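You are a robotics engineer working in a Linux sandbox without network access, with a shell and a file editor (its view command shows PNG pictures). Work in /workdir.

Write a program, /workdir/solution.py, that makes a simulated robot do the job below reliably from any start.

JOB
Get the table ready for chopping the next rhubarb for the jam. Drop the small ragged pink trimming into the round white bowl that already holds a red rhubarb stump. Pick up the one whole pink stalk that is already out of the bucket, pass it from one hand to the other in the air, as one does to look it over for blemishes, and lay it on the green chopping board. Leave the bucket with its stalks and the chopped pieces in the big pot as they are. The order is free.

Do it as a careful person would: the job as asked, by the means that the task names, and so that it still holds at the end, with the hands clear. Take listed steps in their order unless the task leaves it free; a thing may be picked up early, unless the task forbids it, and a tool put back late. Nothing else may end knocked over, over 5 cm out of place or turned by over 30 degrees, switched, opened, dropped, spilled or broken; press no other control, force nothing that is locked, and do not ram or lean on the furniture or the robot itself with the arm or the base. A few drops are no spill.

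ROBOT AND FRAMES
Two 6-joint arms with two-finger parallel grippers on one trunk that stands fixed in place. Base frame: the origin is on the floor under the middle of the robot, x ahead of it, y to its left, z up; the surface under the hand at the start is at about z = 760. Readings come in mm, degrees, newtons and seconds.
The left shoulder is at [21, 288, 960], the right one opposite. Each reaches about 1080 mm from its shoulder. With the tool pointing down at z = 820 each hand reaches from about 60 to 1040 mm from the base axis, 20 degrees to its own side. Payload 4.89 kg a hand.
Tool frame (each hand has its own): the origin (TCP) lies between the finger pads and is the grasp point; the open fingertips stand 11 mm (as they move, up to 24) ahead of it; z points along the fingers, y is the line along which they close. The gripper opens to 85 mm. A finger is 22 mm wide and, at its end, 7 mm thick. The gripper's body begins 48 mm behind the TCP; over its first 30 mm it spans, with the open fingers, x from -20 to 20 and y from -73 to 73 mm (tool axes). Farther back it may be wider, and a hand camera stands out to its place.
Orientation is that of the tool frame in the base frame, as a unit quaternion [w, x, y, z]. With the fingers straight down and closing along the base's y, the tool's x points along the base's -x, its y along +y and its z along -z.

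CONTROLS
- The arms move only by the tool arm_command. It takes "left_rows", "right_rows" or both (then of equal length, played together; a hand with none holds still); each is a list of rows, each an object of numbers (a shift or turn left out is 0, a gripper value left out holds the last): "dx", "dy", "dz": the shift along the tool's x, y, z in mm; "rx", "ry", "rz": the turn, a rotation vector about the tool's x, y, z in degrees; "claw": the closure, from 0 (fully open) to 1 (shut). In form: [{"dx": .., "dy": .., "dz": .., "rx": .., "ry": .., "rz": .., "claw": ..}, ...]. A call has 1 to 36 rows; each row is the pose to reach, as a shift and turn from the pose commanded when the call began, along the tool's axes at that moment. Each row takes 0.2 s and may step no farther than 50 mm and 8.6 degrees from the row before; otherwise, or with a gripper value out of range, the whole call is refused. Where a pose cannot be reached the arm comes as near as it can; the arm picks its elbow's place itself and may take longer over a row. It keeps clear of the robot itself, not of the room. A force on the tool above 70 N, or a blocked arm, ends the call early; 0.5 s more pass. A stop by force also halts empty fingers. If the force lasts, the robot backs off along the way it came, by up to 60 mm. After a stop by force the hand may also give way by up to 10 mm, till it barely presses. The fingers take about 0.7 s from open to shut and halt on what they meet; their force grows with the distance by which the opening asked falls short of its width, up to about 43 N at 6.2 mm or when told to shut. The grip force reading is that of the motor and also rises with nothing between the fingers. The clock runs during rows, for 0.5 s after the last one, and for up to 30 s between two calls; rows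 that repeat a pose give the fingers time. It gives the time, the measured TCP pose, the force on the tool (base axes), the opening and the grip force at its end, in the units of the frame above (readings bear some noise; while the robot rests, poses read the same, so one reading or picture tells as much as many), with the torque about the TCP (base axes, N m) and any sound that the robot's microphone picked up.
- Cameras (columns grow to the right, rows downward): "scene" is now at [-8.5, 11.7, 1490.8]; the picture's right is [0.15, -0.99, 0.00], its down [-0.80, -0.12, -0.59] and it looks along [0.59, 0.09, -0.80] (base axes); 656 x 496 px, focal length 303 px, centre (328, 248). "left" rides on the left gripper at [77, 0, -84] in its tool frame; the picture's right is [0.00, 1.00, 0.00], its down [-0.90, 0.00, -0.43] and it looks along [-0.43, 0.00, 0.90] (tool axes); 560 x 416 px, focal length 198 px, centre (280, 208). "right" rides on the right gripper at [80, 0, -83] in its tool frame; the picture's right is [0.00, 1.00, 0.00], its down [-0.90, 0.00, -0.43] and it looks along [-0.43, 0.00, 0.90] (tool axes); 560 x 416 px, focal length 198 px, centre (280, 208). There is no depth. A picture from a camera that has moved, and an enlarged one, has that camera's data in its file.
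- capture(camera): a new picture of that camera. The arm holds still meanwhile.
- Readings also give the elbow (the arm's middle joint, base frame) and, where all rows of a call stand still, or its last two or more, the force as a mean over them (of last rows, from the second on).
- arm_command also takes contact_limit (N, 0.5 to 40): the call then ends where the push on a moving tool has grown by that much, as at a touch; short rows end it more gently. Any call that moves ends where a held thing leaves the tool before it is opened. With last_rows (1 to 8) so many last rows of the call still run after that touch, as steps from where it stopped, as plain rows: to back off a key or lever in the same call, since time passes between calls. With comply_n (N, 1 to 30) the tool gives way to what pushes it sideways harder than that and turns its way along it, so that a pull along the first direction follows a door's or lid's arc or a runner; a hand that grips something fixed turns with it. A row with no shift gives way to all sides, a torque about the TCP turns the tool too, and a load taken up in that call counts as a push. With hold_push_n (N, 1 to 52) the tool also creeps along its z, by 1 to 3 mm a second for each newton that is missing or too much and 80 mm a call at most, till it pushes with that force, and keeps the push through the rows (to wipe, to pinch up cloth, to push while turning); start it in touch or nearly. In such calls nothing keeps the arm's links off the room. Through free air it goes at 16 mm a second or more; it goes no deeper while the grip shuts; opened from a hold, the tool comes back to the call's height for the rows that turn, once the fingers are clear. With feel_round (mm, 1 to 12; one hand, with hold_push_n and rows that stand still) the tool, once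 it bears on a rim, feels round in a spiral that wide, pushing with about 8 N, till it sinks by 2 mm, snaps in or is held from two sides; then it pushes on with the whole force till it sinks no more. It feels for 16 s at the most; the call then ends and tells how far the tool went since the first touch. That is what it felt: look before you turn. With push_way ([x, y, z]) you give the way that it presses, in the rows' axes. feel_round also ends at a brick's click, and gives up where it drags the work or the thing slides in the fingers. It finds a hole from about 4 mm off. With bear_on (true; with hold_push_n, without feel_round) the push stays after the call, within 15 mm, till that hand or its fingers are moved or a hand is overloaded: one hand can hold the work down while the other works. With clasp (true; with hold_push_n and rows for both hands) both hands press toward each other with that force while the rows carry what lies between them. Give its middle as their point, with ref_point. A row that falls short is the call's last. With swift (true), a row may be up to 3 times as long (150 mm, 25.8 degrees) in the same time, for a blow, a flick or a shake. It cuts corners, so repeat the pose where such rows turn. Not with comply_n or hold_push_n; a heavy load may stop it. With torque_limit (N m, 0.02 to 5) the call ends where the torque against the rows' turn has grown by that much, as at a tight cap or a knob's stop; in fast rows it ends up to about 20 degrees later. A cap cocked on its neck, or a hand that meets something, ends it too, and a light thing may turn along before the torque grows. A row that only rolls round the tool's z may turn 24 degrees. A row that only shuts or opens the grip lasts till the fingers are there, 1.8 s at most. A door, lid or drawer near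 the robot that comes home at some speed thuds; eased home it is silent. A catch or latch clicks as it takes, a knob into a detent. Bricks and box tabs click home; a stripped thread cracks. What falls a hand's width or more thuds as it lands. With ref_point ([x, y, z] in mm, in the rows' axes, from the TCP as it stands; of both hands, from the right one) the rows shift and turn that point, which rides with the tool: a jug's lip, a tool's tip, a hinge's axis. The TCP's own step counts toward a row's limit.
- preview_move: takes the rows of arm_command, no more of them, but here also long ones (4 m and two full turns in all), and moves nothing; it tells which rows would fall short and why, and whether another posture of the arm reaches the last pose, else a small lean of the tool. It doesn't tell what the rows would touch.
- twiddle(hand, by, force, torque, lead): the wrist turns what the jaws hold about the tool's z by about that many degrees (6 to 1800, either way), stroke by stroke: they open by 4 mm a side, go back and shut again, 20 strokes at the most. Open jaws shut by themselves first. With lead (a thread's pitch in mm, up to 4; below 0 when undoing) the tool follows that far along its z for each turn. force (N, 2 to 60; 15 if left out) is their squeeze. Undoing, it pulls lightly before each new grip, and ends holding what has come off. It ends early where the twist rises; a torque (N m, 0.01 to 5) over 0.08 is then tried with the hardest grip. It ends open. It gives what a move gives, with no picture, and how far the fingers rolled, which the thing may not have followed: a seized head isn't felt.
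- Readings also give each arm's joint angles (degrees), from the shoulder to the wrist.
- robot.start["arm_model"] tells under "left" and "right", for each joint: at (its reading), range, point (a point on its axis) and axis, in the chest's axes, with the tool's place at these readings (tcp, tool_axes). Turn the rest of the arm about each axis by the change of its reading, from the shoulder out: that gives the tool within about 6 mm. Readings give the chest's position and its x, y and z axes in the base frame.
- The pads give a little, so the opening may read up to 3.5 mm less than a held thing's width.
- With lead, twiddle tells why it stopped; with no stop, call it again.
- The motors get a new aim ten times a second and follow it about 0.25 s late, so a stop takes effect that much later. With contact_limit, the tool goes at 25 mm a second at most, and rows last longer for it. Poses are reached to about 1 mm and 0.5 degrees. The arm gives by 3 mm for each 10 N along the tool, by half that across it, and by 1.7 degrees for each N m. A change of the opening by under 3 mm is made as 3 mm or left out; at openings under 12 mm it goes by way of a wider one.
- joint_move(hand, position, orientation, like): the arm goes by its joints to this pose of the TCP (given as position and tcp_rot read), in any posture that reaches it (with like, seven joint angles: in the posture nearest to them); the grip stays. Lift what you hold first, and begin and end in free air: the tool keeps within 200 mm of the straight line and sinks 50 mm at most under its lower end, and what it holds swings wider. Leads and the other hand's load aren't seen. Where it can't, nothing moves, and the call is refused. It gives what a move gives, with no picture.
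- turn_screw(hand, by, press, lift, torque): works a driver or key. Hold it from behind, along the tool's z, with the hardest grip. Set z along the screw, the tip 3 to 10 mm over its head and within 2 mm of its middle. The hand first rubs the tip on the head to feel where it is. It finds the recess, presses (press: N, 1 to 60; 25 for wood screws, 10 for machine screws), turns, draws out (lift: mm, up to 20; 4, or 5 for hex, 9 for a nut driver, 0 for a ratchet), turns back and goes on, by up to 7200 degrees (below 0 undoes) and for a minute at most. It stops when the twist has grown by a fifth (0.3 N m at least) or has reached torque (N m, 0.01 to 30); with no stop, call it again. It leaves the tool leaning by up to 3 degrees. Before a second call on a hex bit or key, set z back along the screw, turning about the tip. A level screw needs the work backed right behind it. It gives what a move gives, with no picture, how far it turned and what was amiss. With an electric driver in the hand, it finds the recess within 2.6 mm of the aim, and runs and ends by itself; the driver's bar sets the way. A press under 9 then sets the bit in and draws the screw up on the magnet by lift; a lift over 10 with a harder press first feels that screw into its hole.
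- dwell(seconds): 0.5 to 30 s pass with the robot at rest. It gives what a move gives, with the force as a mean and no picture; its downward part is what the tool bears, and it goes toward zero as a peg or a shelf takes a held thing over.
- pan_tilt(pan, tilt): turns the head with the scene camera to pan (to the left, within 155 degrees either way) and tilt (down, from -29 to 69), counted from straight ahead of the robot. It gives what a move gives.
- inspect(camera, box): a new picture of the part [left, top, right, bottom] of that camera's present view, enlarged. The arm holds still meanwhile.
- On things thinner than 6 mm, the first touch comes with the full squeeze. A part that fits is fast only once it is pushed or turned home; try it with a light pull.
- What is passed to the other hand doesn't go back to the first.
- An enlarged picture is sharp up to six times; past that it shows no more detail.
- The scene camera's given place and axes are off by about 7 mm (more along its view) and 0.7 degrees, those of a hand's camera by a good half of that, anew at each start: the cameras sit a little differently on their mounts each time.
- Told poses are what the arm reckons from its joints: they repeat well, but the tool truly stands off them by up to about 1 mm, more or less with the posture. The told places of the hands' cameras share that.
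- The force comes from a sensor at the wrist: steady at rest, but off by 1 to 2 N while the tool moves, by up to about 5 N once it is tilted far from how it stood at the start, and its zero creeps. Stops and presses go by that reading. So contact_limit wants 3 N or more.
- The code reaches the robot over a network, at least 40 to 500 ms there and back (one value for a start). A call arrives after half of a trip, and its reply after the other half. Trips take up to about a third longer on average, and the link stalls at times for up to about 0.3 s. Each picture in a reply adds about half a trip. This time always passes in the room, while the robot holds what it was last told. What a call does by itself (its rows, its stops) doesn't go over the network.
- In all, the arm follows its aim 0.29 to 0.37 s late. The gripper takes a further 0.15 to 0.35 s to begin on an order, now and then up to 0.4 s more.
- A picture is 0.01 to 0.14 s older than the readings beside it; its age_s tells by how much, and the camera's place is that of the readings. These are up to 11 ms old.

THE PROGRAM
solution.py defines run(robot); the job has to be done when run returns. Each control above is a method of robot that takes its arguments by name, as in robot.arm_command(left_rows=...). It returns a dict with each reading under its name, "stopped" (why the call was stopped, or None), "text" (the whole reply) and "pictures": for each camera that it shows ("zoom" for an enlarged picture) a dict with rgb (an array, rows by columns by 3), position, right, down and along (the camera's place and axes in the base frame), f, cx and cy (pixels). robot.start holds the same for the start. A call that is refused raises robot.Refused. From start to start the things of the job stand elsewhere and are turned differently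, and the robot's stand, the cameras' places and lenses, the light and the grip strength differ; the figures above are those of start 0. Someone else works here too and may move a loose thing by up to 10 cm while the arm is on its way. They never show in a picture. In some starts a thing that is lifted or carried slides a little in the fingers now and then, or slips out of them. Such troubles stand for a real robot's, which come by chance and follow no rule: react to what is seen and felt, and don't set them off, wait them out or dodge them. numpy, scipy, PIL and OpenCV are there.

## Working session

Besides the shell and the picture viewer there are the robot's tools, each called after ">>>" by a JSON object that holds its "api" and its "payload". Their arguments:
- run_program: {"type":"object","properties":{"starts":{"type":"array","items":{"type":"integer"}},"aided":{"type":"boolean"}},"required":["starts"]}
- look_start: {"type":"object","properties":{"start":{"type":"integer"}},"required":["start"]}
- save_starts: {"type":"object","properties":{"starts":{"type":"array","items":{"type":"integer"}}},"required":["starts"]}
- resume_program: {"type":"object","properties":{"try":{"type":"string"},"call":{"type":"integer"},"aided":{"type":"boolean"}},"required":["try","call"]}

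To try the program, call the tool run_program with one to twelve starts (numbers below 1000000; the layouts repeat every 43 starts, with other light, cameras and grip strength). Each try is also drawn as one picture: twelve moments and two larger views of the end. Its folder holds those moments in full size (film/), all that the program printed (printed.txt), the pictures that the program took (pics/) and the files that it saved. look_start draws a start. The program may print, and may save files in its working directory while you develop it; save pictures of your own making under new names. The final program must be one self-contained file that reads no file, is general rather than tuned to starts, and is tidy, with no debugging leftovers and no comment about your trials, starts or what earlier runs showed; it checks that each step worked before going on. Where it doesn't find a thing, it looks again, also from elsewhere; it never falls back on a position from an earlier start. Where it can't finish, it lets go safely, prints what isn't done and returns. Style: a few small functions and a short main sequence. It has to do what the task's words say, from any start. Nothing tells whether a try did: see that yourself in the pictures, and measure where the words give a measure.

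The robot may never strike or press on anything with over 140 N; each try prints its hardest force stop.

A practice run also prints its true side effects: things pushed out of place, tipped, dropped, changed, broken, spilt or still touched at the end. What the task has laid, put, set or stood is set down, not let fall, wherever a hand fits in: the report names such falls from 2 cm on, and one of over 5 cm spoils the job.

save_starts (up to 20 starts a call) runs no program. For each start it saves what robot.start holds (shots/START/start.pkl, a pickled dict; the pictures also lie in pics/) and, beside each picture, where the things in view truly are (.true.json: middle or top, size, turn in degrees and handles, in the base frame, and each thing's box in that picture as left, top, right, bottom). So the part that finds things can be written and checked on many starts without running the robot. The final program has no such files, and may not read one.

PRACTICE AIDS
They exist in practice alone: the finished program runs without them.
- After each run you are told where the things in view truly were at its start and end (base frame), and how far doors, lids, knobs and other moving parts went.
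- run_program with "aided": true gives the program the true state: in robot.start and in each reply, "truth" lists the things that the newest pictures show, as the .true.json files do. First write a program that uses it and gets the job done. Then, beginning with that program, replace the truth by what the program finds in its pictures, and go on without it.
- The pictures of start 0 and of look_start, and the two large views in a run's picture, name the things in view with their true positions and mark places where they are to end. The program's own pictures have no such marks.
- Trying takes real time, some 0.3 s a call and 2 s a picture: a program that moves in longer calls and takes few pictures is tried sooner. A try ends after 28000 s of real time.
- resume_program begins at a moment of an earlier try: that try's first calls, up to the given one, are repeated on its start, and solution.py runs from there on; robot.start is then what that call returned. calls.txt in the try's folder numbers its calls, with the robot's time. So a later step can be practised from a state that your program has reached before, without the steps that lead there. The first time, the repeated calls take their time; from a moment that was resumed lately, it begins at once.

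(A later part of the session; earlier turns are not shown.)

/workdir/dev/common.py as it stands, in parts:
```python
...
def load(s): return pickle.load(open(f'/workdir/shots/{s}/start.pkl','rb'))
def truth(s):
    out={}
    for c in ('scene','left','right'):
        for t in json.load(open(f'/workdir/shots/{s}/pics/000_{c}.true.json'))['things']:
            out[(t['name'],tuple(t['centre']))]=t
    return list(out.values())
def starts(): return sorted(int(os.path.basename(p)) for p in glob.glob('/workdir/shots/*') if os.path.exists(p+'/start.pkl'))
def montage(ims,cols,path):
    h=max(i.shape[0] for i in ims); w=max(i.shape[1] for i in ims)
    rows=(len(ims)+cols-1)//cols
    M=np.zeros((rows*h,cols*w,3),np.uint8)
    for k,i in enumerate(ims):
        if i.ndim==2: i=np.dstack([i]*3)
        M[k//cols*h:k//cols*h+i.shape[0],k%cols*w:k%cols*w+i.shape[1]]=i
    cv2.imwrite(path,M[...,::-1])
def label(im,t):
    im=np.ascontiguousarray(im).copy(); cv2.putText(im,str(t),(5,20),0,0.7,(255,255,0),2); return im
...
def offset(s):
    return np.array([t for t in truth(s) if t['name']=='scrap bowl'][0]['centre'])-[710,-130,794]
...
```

View /workdir/v/a.png

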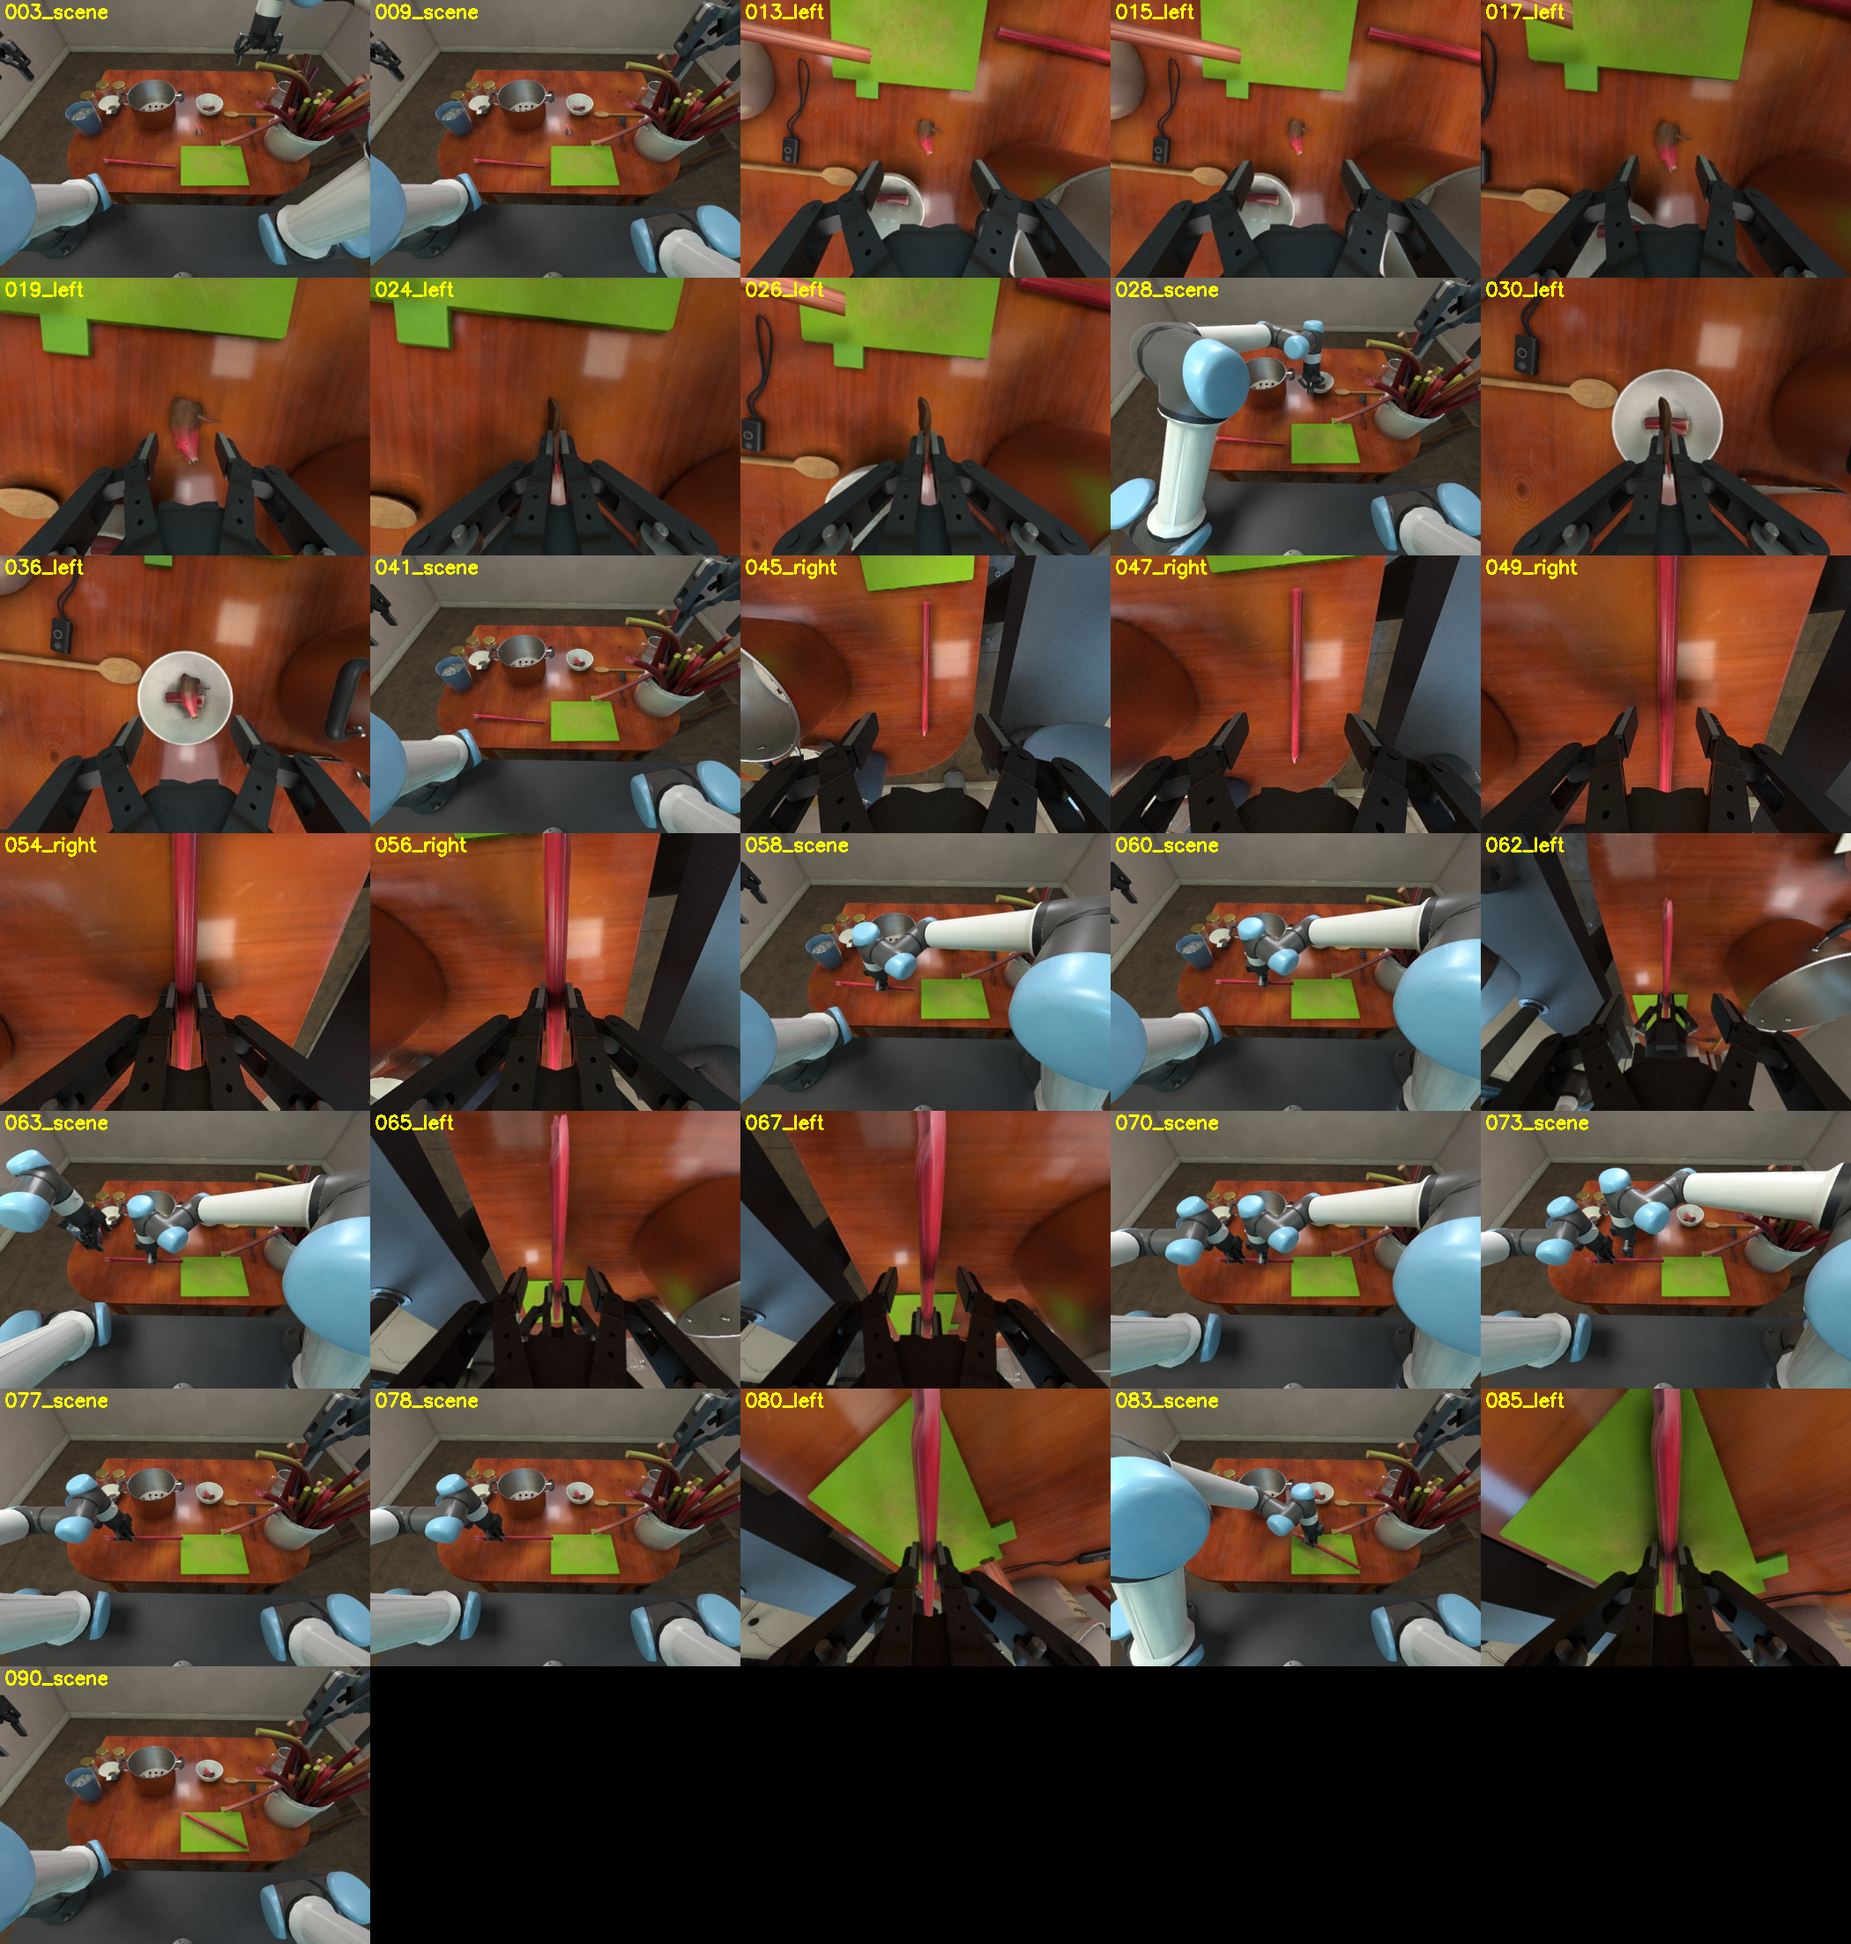

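```bash
cd /workdir/dev; cat >> common.py <<'E'
def project(p,X):
    d=np.asarray(X,float)-p['position']; z=d@p['along']
    return np.stack([p['cx']+p['f']*(d@p['right'])/z,p['cy']+p['f']*(d@p['down'])/z],-1)
def top(p,c,half,z,res):
    xs=np.arange(-half[0],half[0],res); ys=np.arange(-half[1],half[1],res)
    X=np.stack(np.broadcast_arrays(c[0]-xs[:,None],c[1]-ys[None],z),-1)
    uv=project(p,X).astype(np.float32)-0.5
    return cv2.remap(p['rgb'],uv[...,0],uv[...,1],cv2.INTER_LINEAR)
E
python3 -c "
from common import *
ims=[]
for s in starts()[:24]:
    st=load(s); o=offset(s)
    t=top(st['pictures']['scene'],np.array([520,0])+o[:2],(400,640),769,3.5)
    f=cv2.GaussianBlur(t.astype(np.float32),(0,0),0.8)
    R,G,B=f[...,0],f[...,1],f[...,2]
    pk=(B-G)/(R+10); sat=(R-G)/(R+10)
    v=np.clip(128+pk*700,0,255)*np.clip((sat-.25)/.2,0,1)
    ims+= [label(t,s),v.astype(np.uint8)]
montage(ims,6,'../v/a.png')
"
```

```text
(no output)
```

View /workdir/v/a.png

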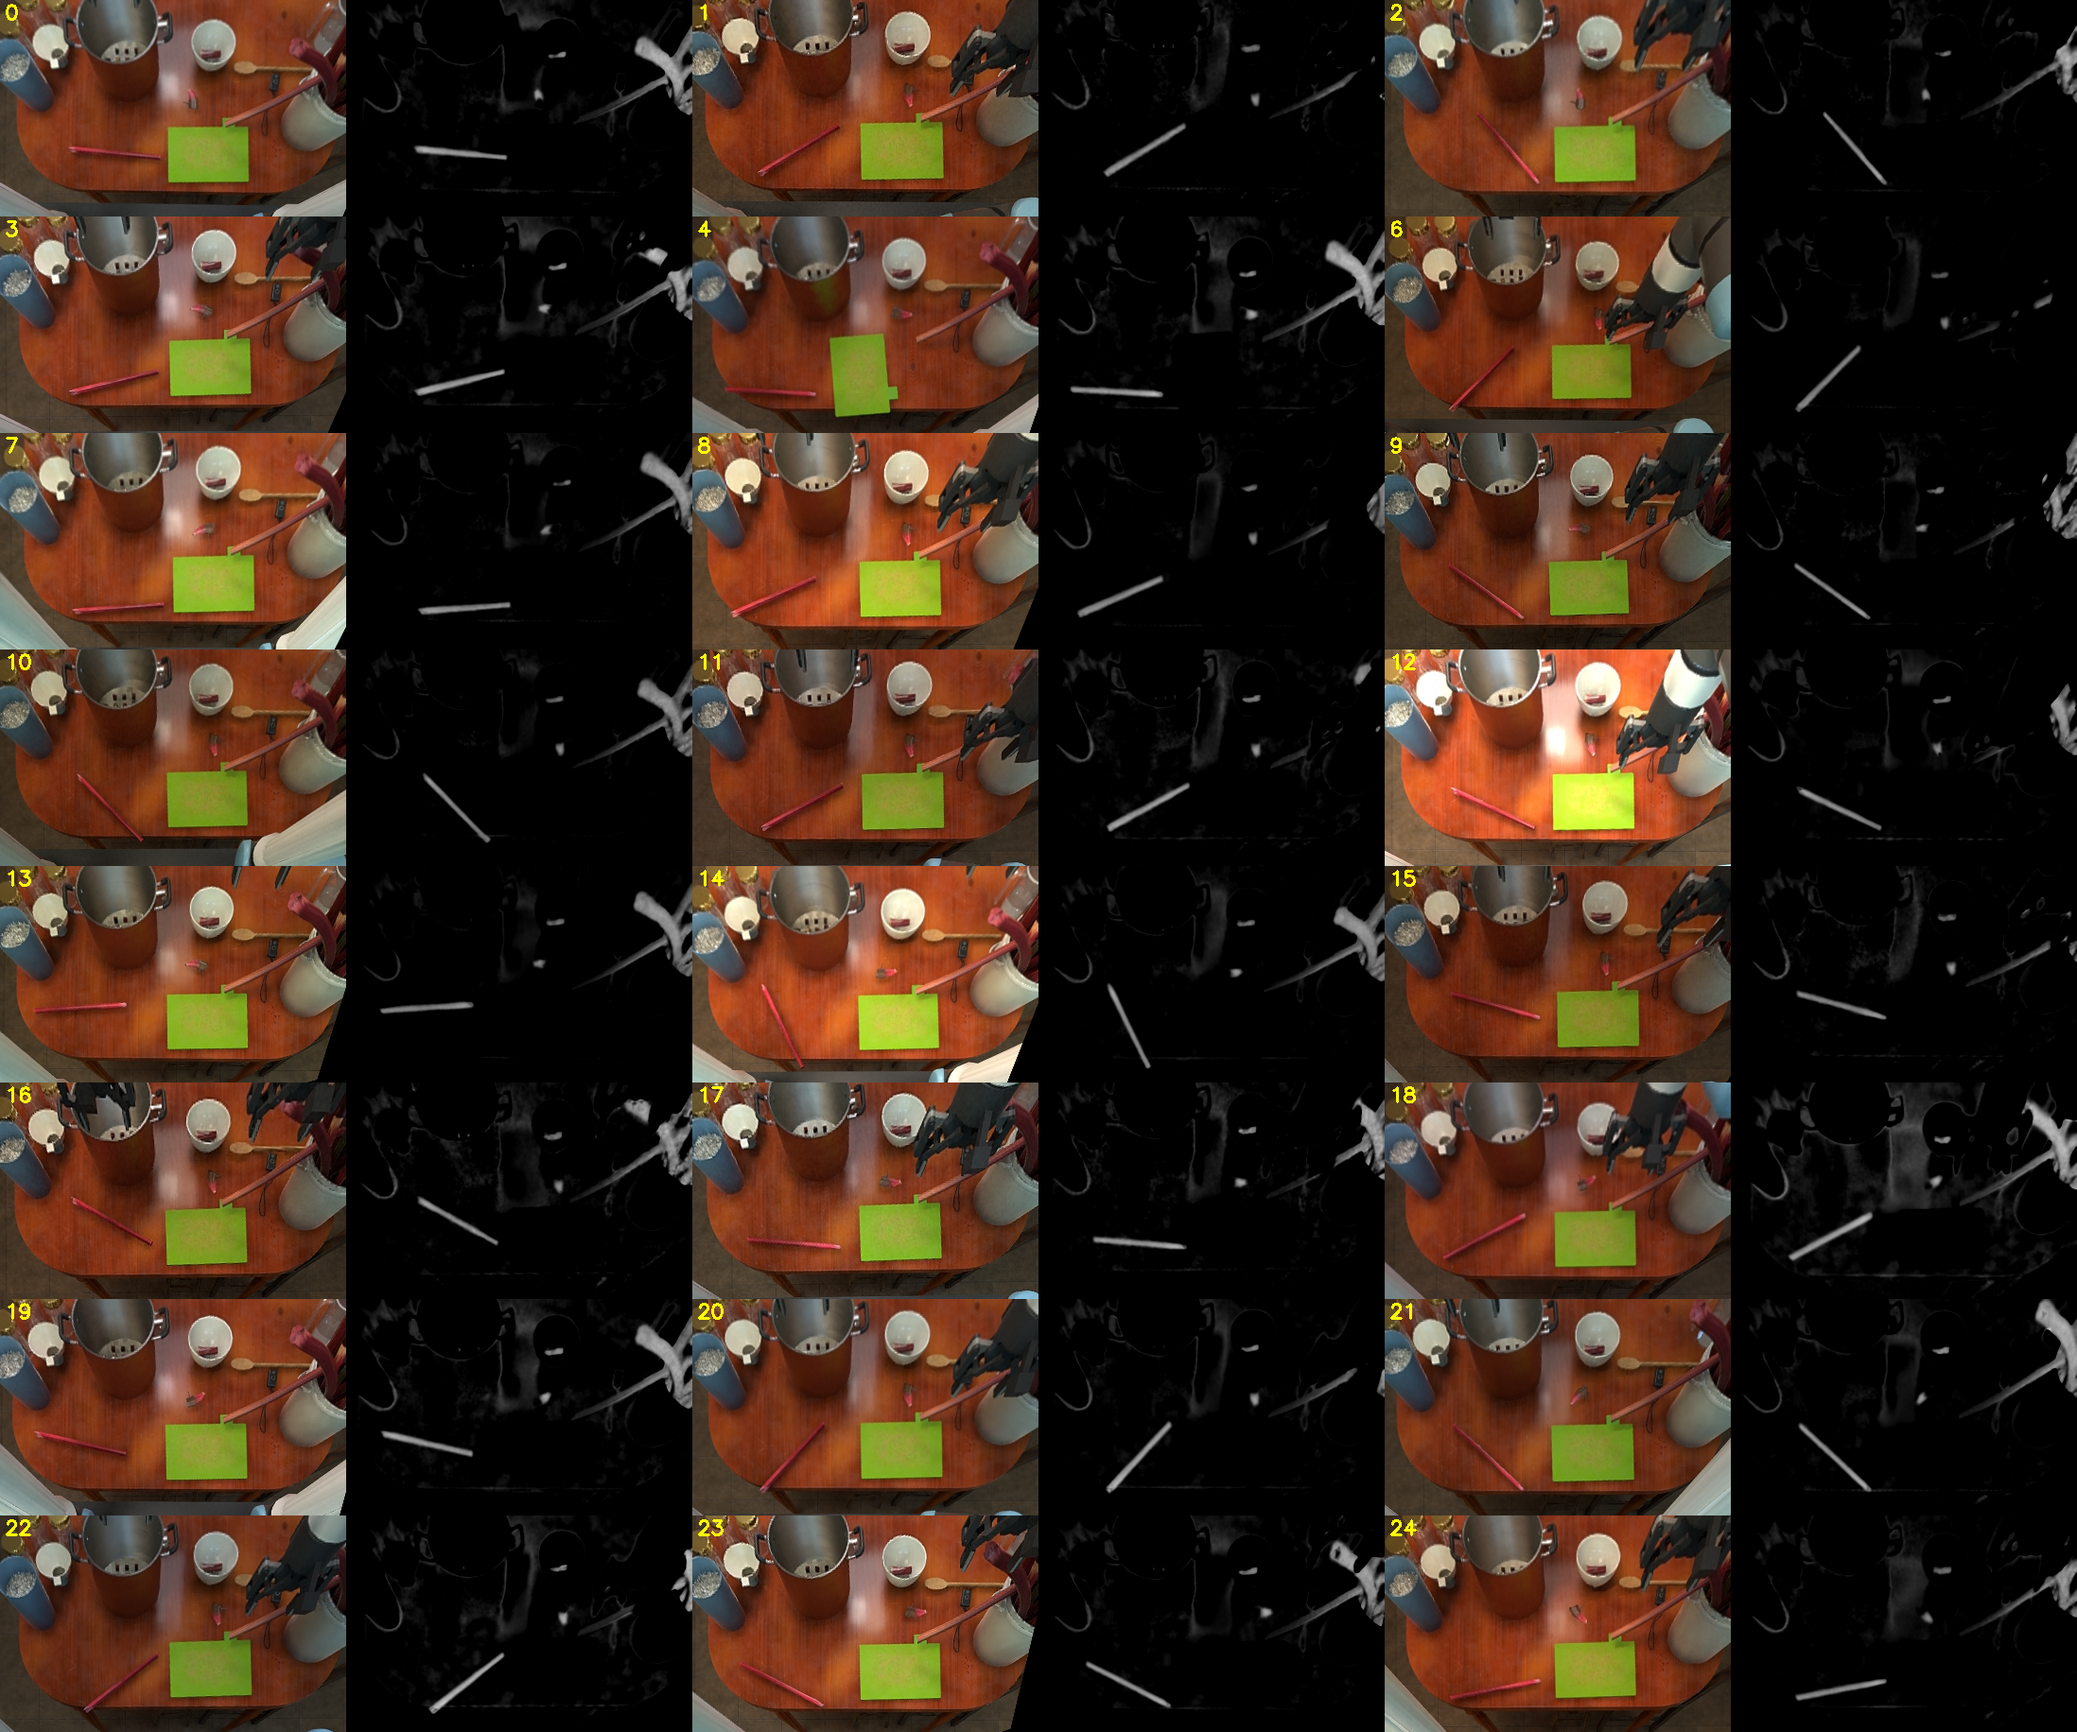

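```bash
cd /workdir/dev; python3 -c "
from common import *
np.set_printoptions(precision=2,suppress=True,linewidth=200)
for s in starts():
    st=load(s); o=offset(s); p=st['pictures']['scene']; T=truth(s)
    im=cv2.GaussianBlur(p['rgb'].astype(np.float32),(0,0),0.6)
    def at(X):
        uv=project(p,X)-.5; return np.median(im[np.round(uv[...,1]).astype(int),np.round(uv[...,0]).astype(int)].reshape(-1,3),0)
    k=[t for t in T if t['name']=='rhubarb stalk' and t['centre'][2]<800][0]
    tab=at(np.array([[x,y,760] for x in range(300,520,20) for y in range(50,400,20)])+o)
    d=np.array([np.cos(np.radians(k['yaw'])),np.sin(np.radians(k['yaw'])),0])
    pk=(im[...,2]-im[...,1])/(im[...,0]+10)
    v=[]
    for t in range(-140,141,20):
        u=np.round(project(p,np.array(k['centre'])+t*d)).astype(int); w=pk[u[1]-7:u[1]+8,u[0]-7:u[0]+8]; i=np.unravel_index(w.argmax(),w.shape); v.append(im[u[1]-7+i[0],u[0]-7+i[1]])
    v=np.array(v); stalk=np.median(v,0)
    bowl=at(np.array([[730+x,-130+y,828] for x in range(0,30,10) for y in range(-30,31,10)])+o)
    buck=at(np.array([[370,-470,z] for z in range(790,880,10)])+o)
    pot=at(np.array([[700+x,174+y,920] for x in range(-30,50,10) for y in range(-70,71,10)])+o)
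    hue=lambda c:(c[...,2]-c[...,1])/(c[...,0]-c[...,1])
    n=lambda c:np.r_[c[0]/tab[0],c[1:]/c[0]]
    print(s,'tab',int(tab[0]),n(tab)[1:],'%.2f'%hue(tab),'stalk',n(stalk),'%.2f %.2f'%(hue(stalk),hue(v).min()),'bowl',n(bowl),'bucket',n(buck),'pot',n(pot))
"
```

```text
0 tab 121 [0.43 0.22] -0.38 stalk [0.86 0.31 0.37] 0.09 0.05 bowl [1.37 1.08 1.01] bucket [0.79 0.97 0.84] pot [0.85 1.05 0.99]
1 tab 129 [0.39 0.17] -0.35 stalk [0.81 0.22 0.25] 0.03 0.03 bowl [1.35 0.96 0.83] bucket [0.7  0.94 0.8 ] pot [0.8  0.93 0.82]
2 tab 124 [0.42 0.2 ] -0.38 stalk [1.16 0.34 0.36] 0.04 0.03 bowl [1.42 1.04 0.94] bucket [0.79 1.06 0.93] pot [0.68 1.08 1.03]
3 tab 131 [0.42 0.22] -0.35 stalk [0.76 0.26 0.32] 0.08 0.07 bowl [1.35 1.03 0.96] bucket [0.69 0.91 0.79] pot [0.74 0.99 0.91]
4 tab 115 [0.43 0.2 ] -0.39 stalk [1.13 0.27 0.32] 0.06 0.06 bowl [1.48 1.03 0.96] bucket [0.81 0.94 0.83] pot [0.79 0.95 0.93]
6 tab 118 [0.38 0.15] -0.35 stalk [0.8  0.21 0.22] 0.02 0.00 bowl [1.37 0.95 0.8 ] bucket [0.74 1.03 0.89] pot [0.74 0.87 0.75]
7 tab 141 [0.42 0.2 ] -0.37 stalk [0.71 0.27 0.31] 0.06 0.05 bowl [1.3  1.03 0.92] bucket [0.75 0.9  0.74] pot [0.8  1.   0.91]
8 tab 155 [0.41 0.19] -0.36 stalk [0.81 0.22 0.26] 0.05 0.03 bowl [1.45 0.97 0.83] bucket [0.79 1.01 0.9 ] pot [0.71 0.95 0.79]
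9 tab 108 [0.42 0.19] -0.38 stalk [1.2  0.32 0.34] 0.03 0.02 bowl [1.44 1.02 0.89] bucket [0.79 1.06 0.92] pot [0.77 0.94 0.83]
10 tab 108 [0.41 0.17] -0.40 stalk [1.2  0.28 0.3 ] 0.03 -0.01 bowl [1.35 1.   0.85] bucket [0.89 0.88 0.73] pot [0.79 0.99 0.87]
11 tab 119 [0.4 0.2] -0.33 stalk [0.85 0.2  0.28] 0.10 0.07 bowl [1.43 0.96 0.87] bucket [0.71 0.99 0.9 ] pot [0.8  0.88 0.75]
12 tab 212 [0.42 0.21] -0.35 stalk [0.87 0.28 0.31] 0.04 0.00 bowl [1.2  1.   0.91] bucket [0.69 0.95 0.86] pot [0.8  0.98 0.91]
13 tab 131 [0.41 0.19] -0.38 stalk [1.11 0.31 0.33] 0.02 0.00 bowl [1.48 1.02 0.88] bucket [0.88 0.95 0.77] pot [0.78 0.99 0.88]
14 tab 187 [0.41 0.19] -0.36 stalk [1.06 0.32 0.34] 0.03 0.02 bowl [1.34 0.98 0.85] bucket [0.81 0.95 0.81] pot [0.7  0.94 0.83]
15 tab 108 [0.37 0.16] -0.33 stalk [1.18 0.32 0.34] 0.02 0.01 bowl [1.4  0.96 0.85] bucket [0.82 0.91 0.82] pot [0.84 0.9  0.75]
16 tab 123 [0.39 0.18] -0.35 stalk [0.87 0.21 0.27] 0.07 0.02 bowl [1.4  0.99 0.88] bucket [0.74 0.93 0.83] pot [0.2  1.02 0.95]
17 tab 135 [0.43 0.22] -0.36 stalk [1.08 0.35 0.39] 0.07 0.06 bowl [1.31 1.05 0.97] bucket [0.64 0.98 0.89] pot [0.81 1.04 1.02]
18 tab 121 [0.38 0.2 ] -0.30 stalk [1.   0.31 0.36] 0.07 0.07 bowl [1.43 0.98 0.94] bucket [0.78 0.94 0.85] pot [0.89 0.92 0.91]
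19 tab 119 [0.41 0.21] -0.35 stalk [0.86 0.22 0.27] 0.07 0.05 bowl [1.56 1.02 0.93] bucket [0.84 0.9  0.77] pot [0.75 0.94 0.86]
20 tab 125 [0.42 0.22] -0.34 stalk [0.77 0.22 0.3 ] 0.10 0.06 bowl [1.35 1.04 0.95] bucket [0.75 1.04 0.96] pot [0.73 1.   0.92]
21 tab 110 [0.43 0.23] -0.36 stalk [1.2  0.33 0.37] 0.06 0.05 bowl [1.41 1.05 0.96] bucket [0.8  1.02 0.92] pot [0.73 1.   0.94]
22 tab 99 [0.43 0.22] -0.36 stalk [0.9  0.25 0.34] 0.12 0.09 bowl [1.43 1.09 1.04] bucket [0.78 1.08 1.04] pot [0.8  1.06 1.06]
23 tab 136 [0.42 0.21] -0.37 stalk [1.17 0.32 0.35] 0.05 0.05 bowl [1.32 1.03 0.93] bucket [0.81 0.95 0.8 ] pot [0.76 1.   0.92]
24 tab 145 [0.38 0.17] -0.35 stalk [0.92 0.35 0.38] 0.05 0.03 bowl [1.39 0.96 0.82] bucket [0.7  0.89 0.74] pot [0.71 0.88 0.81]
25 tab 120 [0.4  0.18] -0.38 stalk [0.86 0.21 0.26] 0.06 0.05 bowl [1.43 0.98 0.86] bucket [0.86 0.89 0.78] pot [0.75 0.94 0.83]
26 tab 158 [0.42 0.23] -0.33 stalk [1.1  0.32 0.38] 0.08 0.05 bowl [1.41 1.   0.92] bucket [0.82 0.92 0.78] pot [0.8  0.97 0.85]
27 tab 121 [0.44 0.23] -0.37 stalk [1.11 0.32 0.38] 0.09 0.05 bowl [1.5  1.05 0.99] bucket [0.79 0.95 0.84] pot [0.81 1.02 0.98]
28 tab 130 [0.41 0.19] -0.37 stalk [0.71 0.21 0.27] 0.07 0.07 bowl [1.42 1.02 0.88] bucket [0.85 1.05 0.94] pot [0.73 0.97 0.92]
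29 tab 116 [0.41 0.2 ] -0.36 stalk [0.98 0.3  0.37] 0.09 0.01 bowl [1.46 1.03 0.92] bucket [0.79 0.94 0.82] pot [0.75 0.95 0.88]
30 tab 118 [0.39 0.18] -0.33 stalk [0.87 0.22 0.26] 0.05 0.05 bowl [1.34 0.95 0.84] bucket [0.7  0.88 0.76] pot [0.77 0.93 0.86]
31 tab 149 [0.42 0.21] -0.35 stalk [0.91 0.22 0.26] 0.05 0.04 bowl [1.52 1.   0.89] bucket [0.77 0.99 0.92] pot [0.86 0.95 0.87]
48 tab 135 [0.42 0.23] -0.33 stalk [1.17 0.33 0.38] 0.08 0.07 bowl [1.42 1.02 0.95] bucket [0.81 0.94 0.83] pot [0.78 1.05 1.04]
```

```bash
cd /workdir/dev; cat > p1_head.py <<'E'
"""Drop the rhubarb trimming into the scrap bowl, then pass the loose stalk from
the right hand to the left in the air and lay it on the chopping board.

Lengths are in mm and angles in degrees, in the base frame unless said otherwise.
"""
from collections import namedtuple
from itertools import product

import cv2
import numpy as np
from scipy import ndimage
from scipy.spatial.transform import Rotation

TABLE = 760.0
UP = np.array([0.0, 0.0, 1.0])

# Sizes of the things.
STALK_LENGTH, STALK_RADIUS = 340.0, 9.0
BOARD_LENGTH, BOARD_WIDTH, BOARD_HEIGHT = 298.0, 205.0, 8.0
BOWL_RADIUS, BOWL_HEIGHT = 75.0, 68.0
POT_RADIUS, POT_HEIGHT, POT_HANDLE = 116.0, 160.0, 55.0
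BUCKET_RADIUS = 115.0

Thing = namedtuple("Thing", "centre axis")      # axis: unit vector along its length
Blob = namedtuple("Blob", "centre axis length width area mask")


class Trouble(Exception):
    """A step that cannot be finished."""


def heading(angle):
    return np.array([np.cos(np.radians(angle)), np.sin(np.radians(angle)), 0.0])


def bearing(vector):
    return np.degrees(np.arctan2(vector[1], vector[0]))


def at_height(point, z):
    return np.array([point[0], point[1], z])


def level(vector):
    """The horizontal unit vector in the direction of this one."""
    return heading(bearing(vector))


def apart(a, b):
    """Horizontal distance."""
    return np.hypot(*(np.subtract(a, b)[..., :2].T))


E
cat > p2_see.py <<'E'
# ---------------------------------------------------------------- seeing

class View:
    """A picture laid onto a plane, with its colours sorted into masks."""

    def __init__(self, picture, centre, span, cell=2.0, axes=((1, 0, 0), (0, 1, 0))):
        self.cell = cell
        rows, columns = (np.arange(-s / 2, s / 2, cell) for s in span)
        self.points = centre + rows[:, None, None] * axes[0] + columns[:, None] * axes[1]
        rays = self.points - picture["position"]
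        depth = np.maximum(rays @ picture["along"], 1e-3)
        u = picture["cx"] - 0.5 + picture["f"] * (rays @ picture["right"]) / depth
        v = picture["cy"] - 0.5 + picture["f"] * (rays @ picture["down"]) / depth
        image = cv2.GaussianBlur(np.asarray(picture["rgb"], np.float32), (0, 0), 0.8)
        self.seen = (u > 0) & (u < image.shape[1] - 1) & (v > 0) & (v < image.shape[0] - 1)
        colours = cv2.remap(image, u.astype(np.float32), v.astype(np.float32), cv2.INTER_LINEAR)
        self.sort_colours(colours, image)

    def sort_colours(self, colours, image):
        """The table's wood is the reference for brightness and hue."""
        r, g, b = image.reshape(-1, 3).T
        wood = image.reshape(-1, 3)[(r > 50) & (g < 0.55 * r) & (g > 1.3 * b)]
        wood = np.median(wood, axis=0) if len(wood) > 500 else np.array([130.0, 53.0, 26.0])
        r, g, b = np.moveaxis(colours / wood[0], -1, 0)
        self.light = r
        self.redness = (r - g) / (r + 0.02)
        self.rosiness = (b - g) / np.maximum(r - g, 0.05) - (wood[2] - wood[1]) / (wood[0] - wood[1])
        self.pink = (self.rosiness > 0.27) & (self.redness > 0.42) & (r > 0.3)
        self.brown = (self.redness > 0.1) & (self.redness < 0.48) & (r > 0.22) & (r < 1.0) & (b < g)
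        self.green = (g > 0.92 * r) & (g > 1.6 * b) & (g > 0.4)
        self.grey = (abs(self.redness) < 0.2) & (b > 0.62 * g) & (b < 1.2 * g) & (g > 0.2)
        self.white = self.grey & (g > 0.55)

    def disc(self, radius):
        return cv2.getStructuringElement(cv2.MORPH_ELLIPSE, (2 * int(radius / self.cell) + 1,) * 2)

    def tidy(self, mask, close=0, strip=0):
        """Fill gaps up to the one radius, then strip off parts under the other."""
        mask = cv2.morphologyEx(mask.astype(np.uint8), cv2.MORPH_CLOSE, self.disc(close))
        return cv2.morphologyEx(mask, cv2.MORPH_OPEN, self.disc(strip)) > 0

    def blob(self, mask):
        points = self.points[mask]
        mean = points.mean(axis=0)
        axes = np.linalg.eigh(np.cov(points.T))[1]
        along, across = (points - mean) @ axes[:, 2], (points - mean) @ axes[:, 1]
        centre = mean + axes[:, 2] * (along.max() + along.min()) / 2
        return Blob(centre, axes[:, 2], np.ptp(along), 3.5 * across.std(),
                    len(points) * self.cell ** 2, mask)

    def blobs(self, mask, least):
        """The mask's connected parts of at least this area, largest first."""
        labels, _ = ndimage.label(mask)
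        areas = np.bincount(labels[mask], minlength=1) * self.cell ** 2
        return [self.blob(labels == k) for k in np.argsort(-areas) if areas[k] >= least]

    def around(self, mask, radius):
        return (cv2.dilate(mask.astype(np.uint8), self.disc(radius)) > 0) & ~mask


def find_rim(view, mask, radius):
    """The centre of the circle of this radius that best bounds a patch of the mask."""
    steps = np.arange(-int((radius + 8) / view.cell), int((radius + 8) / view.cell) + 1) * view.cell
    distance = np.hypot(steps[:, None], steps)

    def share(inner, outer):
        ring = ((distance >= inner) & (distance < outer)).astype(np.float32)
        return cv2.filter2D(mask.astype(np.float32), -1, ring / ring.sum(), borderType=cv2.BORDER_CONSTANT)

    score = share(radius - 8, radius - 1) - share(radius, radius + 7)
    score[share(0.55 * radius, radius) < 0.55] = 0
    best = np.unravel_index(score.argmax(), score.shape)
    return view.points[best] if score[best] > 0.35 else None


def find_bowl(picture, near, span):
    """The white bowl with something red in it: the middle of its rim."""
    view = View(picture, at_height(near, TABLE + BOWL_HEIGHT), span)
    white = view.white & (view.light > 0.7)
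    for _ in range(3):
        centre = find_rim(view, white, BOWL_RADIUS)
        if centre is None:
            return None
        inside = apart(view.points, centre) < BOWL_RADIUS
        if (view.redness[inside] > 0.35).sum() * view.cell ** 2 > 100:
            return centre
        white = white & ~inside
    return None


def find_pot(picture, near, span):
    """The middle of the pot's rim."""
    view = View(picture, at_height(near, TABLE + POT_HEIGHT), span, cell=3.0)
    return find_rim(view, view.grey, POT_RADIUS)


def find_bucket(picture, near, span):
    """The bucket, as the white wall that borders on most stalks."""
    view = View(picture, at_height(near, TABLE + 110), span, cell=4.0)
    stalks = (view.rosiness > 0.15) & (view.redness > 0.4) & (view.light < 0.8)
    walls = view.blobs(view.tidy(view.grey & (view.light > 0.45), strip=12), 6000)
    if not walls:
        return None
    wall = max(walls, key=lambda w: (view.around(w.mask, 60) & stalks).sum())
    middle = view.points[wall.mask].mean(axis=0)
    return middle + 0.8 * BUCKET_RADIUS * level(middle - picture["position"])


def find_board(picture, near, span):
    """The green board, without its tab."""
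    view = View(picture, at_height(near, TABLE + BOARD_HEIGHT), span)
    for patch in view.blobs(view.tidy(view.green, close=18, strip=36), 0.6 * BOARD_LENGTH * BOARD_WIDTH):
        centre, (a, b), angle = cv2.minAreaRect(view.points[patch.mask][:, :2].astype(np.float32))
        if abs(max(a, b) - BOARD_LENGTH) < 30 and abs(min(a, b) - BOARD_WIDTH) < 30:
            return Thing(at_height(centre, TABLE + BOARD_HEIGHT), heading(angle if a > b else angle + 90))
    return None


def find_stalk(picture, near, span):
    """The one whole stalk that lies by itself."""
    view = View(picture, at_height(near, TABLE + 12), span)
    rods = [b for b in view.blobs(view.tidy(view.pink, close=5, strip=4), 2500)
            if 0.85 < b.length / STALK_LENGTH < 1.15 and b.width < 36]
    if not rods:
        return None
    rod = max(rods, key=lambda b: np.median(view.rosiness[b.mask]))
    return Thing(rod.centre, rod.axis)


def find_trimming(picture, near, span):
    """The trimming on the table: a small pink tip that goes over into a brown body."""
    view = View(picture, at_height(near, TABLE + 8), span, cell=1.5)
    best, best_score = None, 0.35
    for tip in view.blobs(view.tidy(view.pink & (view.rosiness > 0.33), close=2, strip=3), 200):
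        border = view.around(tip.mask, 25)
        if tip.area > 1800 or tip.length > 70 or (view.white[border].mean() > 0.3):
            continue
        close = apart(view.points, tip.centre) < 80
        offsets, brown = view.points[close] - tip.centre, view.brown[close]
        for angle in range(0, 360, 4):
            along, across = offsets @ heading(angle), abs(offsets @ heading(angle + 90))
            body = (along > 22) & (along < 56)
            score = brown[body & (across < 15)].mean() - brown[body & (across > 22) & (across < 36)].mean()
            if score > best_score:
                best, best_score = Thing(tip.centre + 19 * heading(angle), heading(angle)), score
    return best


E
cat > ev1.py <<'E'
from common import *
import time
exec(open('p1_head.py').read()+open('p2_see.py').read())
np.set_printoptions(precision=0,suppress=True,linewidth=200)
def ang(a,b): return (a-b+90)%180-90
for s in starts():
    st=load(s); o=offset(s); p=st['pictures']['scene']; T=truth(s)
    g=lambda n:[t for t in T if t['name']==n and t['centre'][2]<800][0]
    A=(p,[600,0],(900,1500)); t0=time.time()
    out=f'{s:2d}'
    e=lambda c,t:'  None  ' if c is None else '%4.0f%4.0f'%tuple((c-t)[:2])
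    out+=' bowl'+e(find_bowl(*A),o+[710,-130,0])+' pot'+e(find_pot(*A),o+[663,174,0])+' buck'+e(find_bucket(*A),o+[470,-490,0])
    out+=' buckR'+e(find_bucket(st['pictures']['right'],np.array(st['right_position'])+[0,-200,0],(700,500)),o+[470,-490,0])
    for n,f,dy,sh in (('chopping board',find_board,0,17*1j),('rhubarb stalk',find_stalk,0,0),('rhubarb trimming',find_trimming,90,10)):
        t=g(n); r=f(*A); c=np.array(t['centre'])+np.real(sh)*heading(t['yaw'])+np.imag(sh)*heading(t['yaw']+90)
        out+=' '+n.split()[1][:5]+('   None     ' if r is None else e(r.centre,c)+'%4.0f'%ang(bearing(r.axis),t['yaw']+dy))
    print(out,'%.1fs'%(time.time()-t0))
E
python3 ev1.py
```

```text
Traceback (most recent call last):
  File "/workdir/dev/ev1.py", line 12, in <module>
    out+=' bowl'+e(find_bowl(*A),o+[710,-130,0])+' pot'+e(find_pot(*A),o+[663,174,0])+' buck'+e(find_bucket(*A),o+[470,-490,0])
                   ~~~~~~~~~^^^^
  File "<string>", line 138, in find_bowl
IndexError: boolean index did not match indexed array along axis 0; size of axis is 450 but size of corresponding boolean axis is 750
```

```bash
cd /workdir/dev; sed -i 's/    return np.hypot(\*(np.subtract(a, b)\[..., :2\].T))/    return np.linalg.norm(np.subtract(a, b)[..., :2], axis=-1)/' p1_head.py; python3 ev1.py
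```

```text
 0 bowl  -6  -6 pot  -6 -12 buck 339 -90 buckR  47 -28 board  -1   1  -0 stalk  -1   2  -1 trimm -12  -3   5 0.5s
 1 bowl  18  -8 pot  18  -7 buck  -2 -67 buckR   8 -49 board  11  -6   0 stalk   9   4  -1 trimm  10  -9   0 0.3s
 2 bowl   0  -8 pot  -7 -16 buck   7 -27 buckR   1 -43 board   2  -7   0 stalk  -5  -9  -1 trimm 369-625 -22 0.4s
 3 bowl  12  -6 pot   1 -12 buck  16 -44 buckR -10 -55 board  13  -6   1 stalk   4  -6   1 trimm   4 -11   6 0.4s
 4 bowl -18   2 pot -23  -6 buck  -0 -33 buckR 357-118 board -10 -12  -1 stalk -10  -6  -0 trimm -11   5   0 0.3s
 6 bowl -26   6 pot -15  -8 buck 339 -72 buckR  13 -59 board  -6   6  -0 stalk  -4  -6  -1 trimm -16   5   8 0.3s
 7 bowl  12 -22 pot   1 -18 buck-100 -89 buckR  None   board  13 -19   0 stalk   6 -19   0 trimm   6 -24   5 0.4s
 8 bowl -10   2 pot -10   1 buck -12 -39 buckR  16 -60 board  -3   2   0 stalk -10   2  -1 trimm -13  -0   0 0.3s
 9 bowl -22  20 pot -22   8 buck   2 -13 buckR   2 -61 board  -1  16   1 stalk -10   8   0 trimm -16  14   7 0.4s
10 bowl  10   6 pot  12   2 buck 322 -60 buckR  None   board  16   3   1 stalk  12   1   0 trimm -20-552 -60 0.5s
11 bowl  12 -10 pot   4  -5 buck -18 -61 buckR  14 -48 board  10  -9   0 stalk   3  -5   0 trimm   6 -11   4 0.3s
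12 bowl  12  -6 pot   4 -12 buck  -8 -84 buckR  24 -74 board   8  -2  -0 stalk   2  -3  -0 trimm   3  -5   5 0.4s
13 bowl -12   2 pot -11  -3 buck  -2 -19 buckR 104 -40 board  -4   4  -0 stalk  -8  -0  -1 trimm -15   0   1 0.3s
14 bowl -16   8 pot -18   2 buck 299 -62 buckR  None   board  -6   8   0 stalk -11   2  -0 trimm -15  13   4 0.3s
15 bowl   4 -22 pot   1 -20 buck   3 -74 buckR   3 -44 board   5 -19   0 stalk  -1 -17  -0 trimm   1 -24   0 0.2s
16 bowl  -6  12 pot -10   6 buck  11 -30 buckR   6 -48 board   1   8   1 stalk  -9   8   1 trimm  -5   7   0 0.3s
17 bowl  20   6 pot   7  -1 buck 412-106 buckR   9 -39 board  18   1   1 stalk   5   7   0 trimm  14   8   3 0.4s
18 bowl -18 -10 pot -19 -15 buck  -4 -50 buckR   1 -53 board  -7  -8  -0 stalk -12 -14  -1 trimm -20  -5   3 0.3s
19 bowl   2   6 pot   6   9 buck   8 -31 buckR  39 -33 board   5   8   0 stalk   3  11  -1 trimm  -4  13   4 0.4s
20 bowl  16  -4 pot   4  -5 buck  -3 -50 buckR  18 -70 board  12  -4   1 stalk   6  -2   0 trimm   8  -7   0 0.3s
21 bowl   8   2 pot  -1  -4 buck 408-113 buckR  35 -43 board   4   0   0 stalk  -5   6   0 trimm  -2  -0   4 0.4s
22 bowl   2  -6 pot  -8  -2 buck   5 -25 buckR   8 -54 board   4  -8   1 stalk  -6  -7   0 trimm  -1 -10   0 0.3s
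23 bowl -10   2 pot -14  -6 buck  -3 -15 buckR  -7 -37 board  -6   2   1 stalk -13   1  -0 trimm -11   5  -1 0.3s
24 bowl -10  -6 pot -16 -12 buck  10 -50 buckR   8 -48 board   0  -8   1 stalk  -9 -12  -0 trimm  -8  -8   6 0.4s
25 bowl  -2  12 pot -12   7 buck   4 -39 buckR -51 -54 board  -3  -5   1 stalk  -8   2   1 trimm   0   7   0 0.3s
26 bowl  10  -2 pot   3  -7 buck 375-112 buckR  None   board  10  -3   1 stalk   3  -2   0 trimm   6   3  -1 0.4s
27 bowl  24  -4 pot  None   buck  20 -64 buckR  -7 -26 board  12  -5   1 stalk   2   4   0 trimm  13   3   0 0.3s
28 bowl  -8  -4 pot -15  -5 buck -12 -70 buckR  -1 -39 board  -1  -7   1 stalk -10 -12   1 trimm  -9  -9   0 0.3s
29 bowl   8  -6 pot   6   0 buck   7 -48 buckR   1 -60 board   7  -5   0 stalk   3  -3  -0 trimm  64-457 -63 0.4s
30 bowl  20   8 pot  10   6 buck  26 -51 buckR   1 -73 board  15   4   1 stalk   3  11   0 trimm   8  12   6 0.4s
31 bowl  -8 -12 pot -13 -14 buck  -3 -73 buckR  22 -61 board   1 -11   1 stalk  -9 -16  -0 trimm  -5  -8   2 0.3s
48 bowl  10 -24 pot   4 -23 buck   2 -68 buckR -12 -47 board   2 -20   0 stalk  -3 -11  -1 trimm   0 -22   6 0.3s<string>:196: RuntimeWarning: Mean of empty slice.
numpy/_core/_methods.py:144: RuntimeWarning: invalid value encountered in scalar divide
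  ret = ret.dtype.type(ret / rcount)
```

```bash
cd /workdir/dev; cat > t.py <<'E'
from common import *
exec(open('p1_head.py').read()+open('p2_see.py').read())
ims=[]
for s,c in [(0,'scene'),(10,'scene'),(14,'scene'),(21,'scene'),(6,'scene'),(7,'scene'),(17,'scene'),(26,'scene'),(4,'right'),(7,'right'),(10,'right'),(14,'right'),(26,'right'),(13,'right'),(3,'right'),(11,'right')]:
    p=load(s)['pictures'][c]; o=offset(s)
    v=View(p,np.array([600,-450,870])+o,(1000,900),4)
    t=top(p,np.array([600,-450])+o[:2],(500,450),870,4)
    stalks = (v.rosiness > 0.15) & (v.redness > 0.4) & (v.light < 0.8)
    m=np.dstack([stalks,v.grey&(v.light>.45),v.white])[::-1,::-1].astype(np.uint8)*255
    ims+=[label(t,f'{s} {c}'),m]
montage(ims,8,'../v/a.png')
E
python3 t.py
```

```text
(no output)
```

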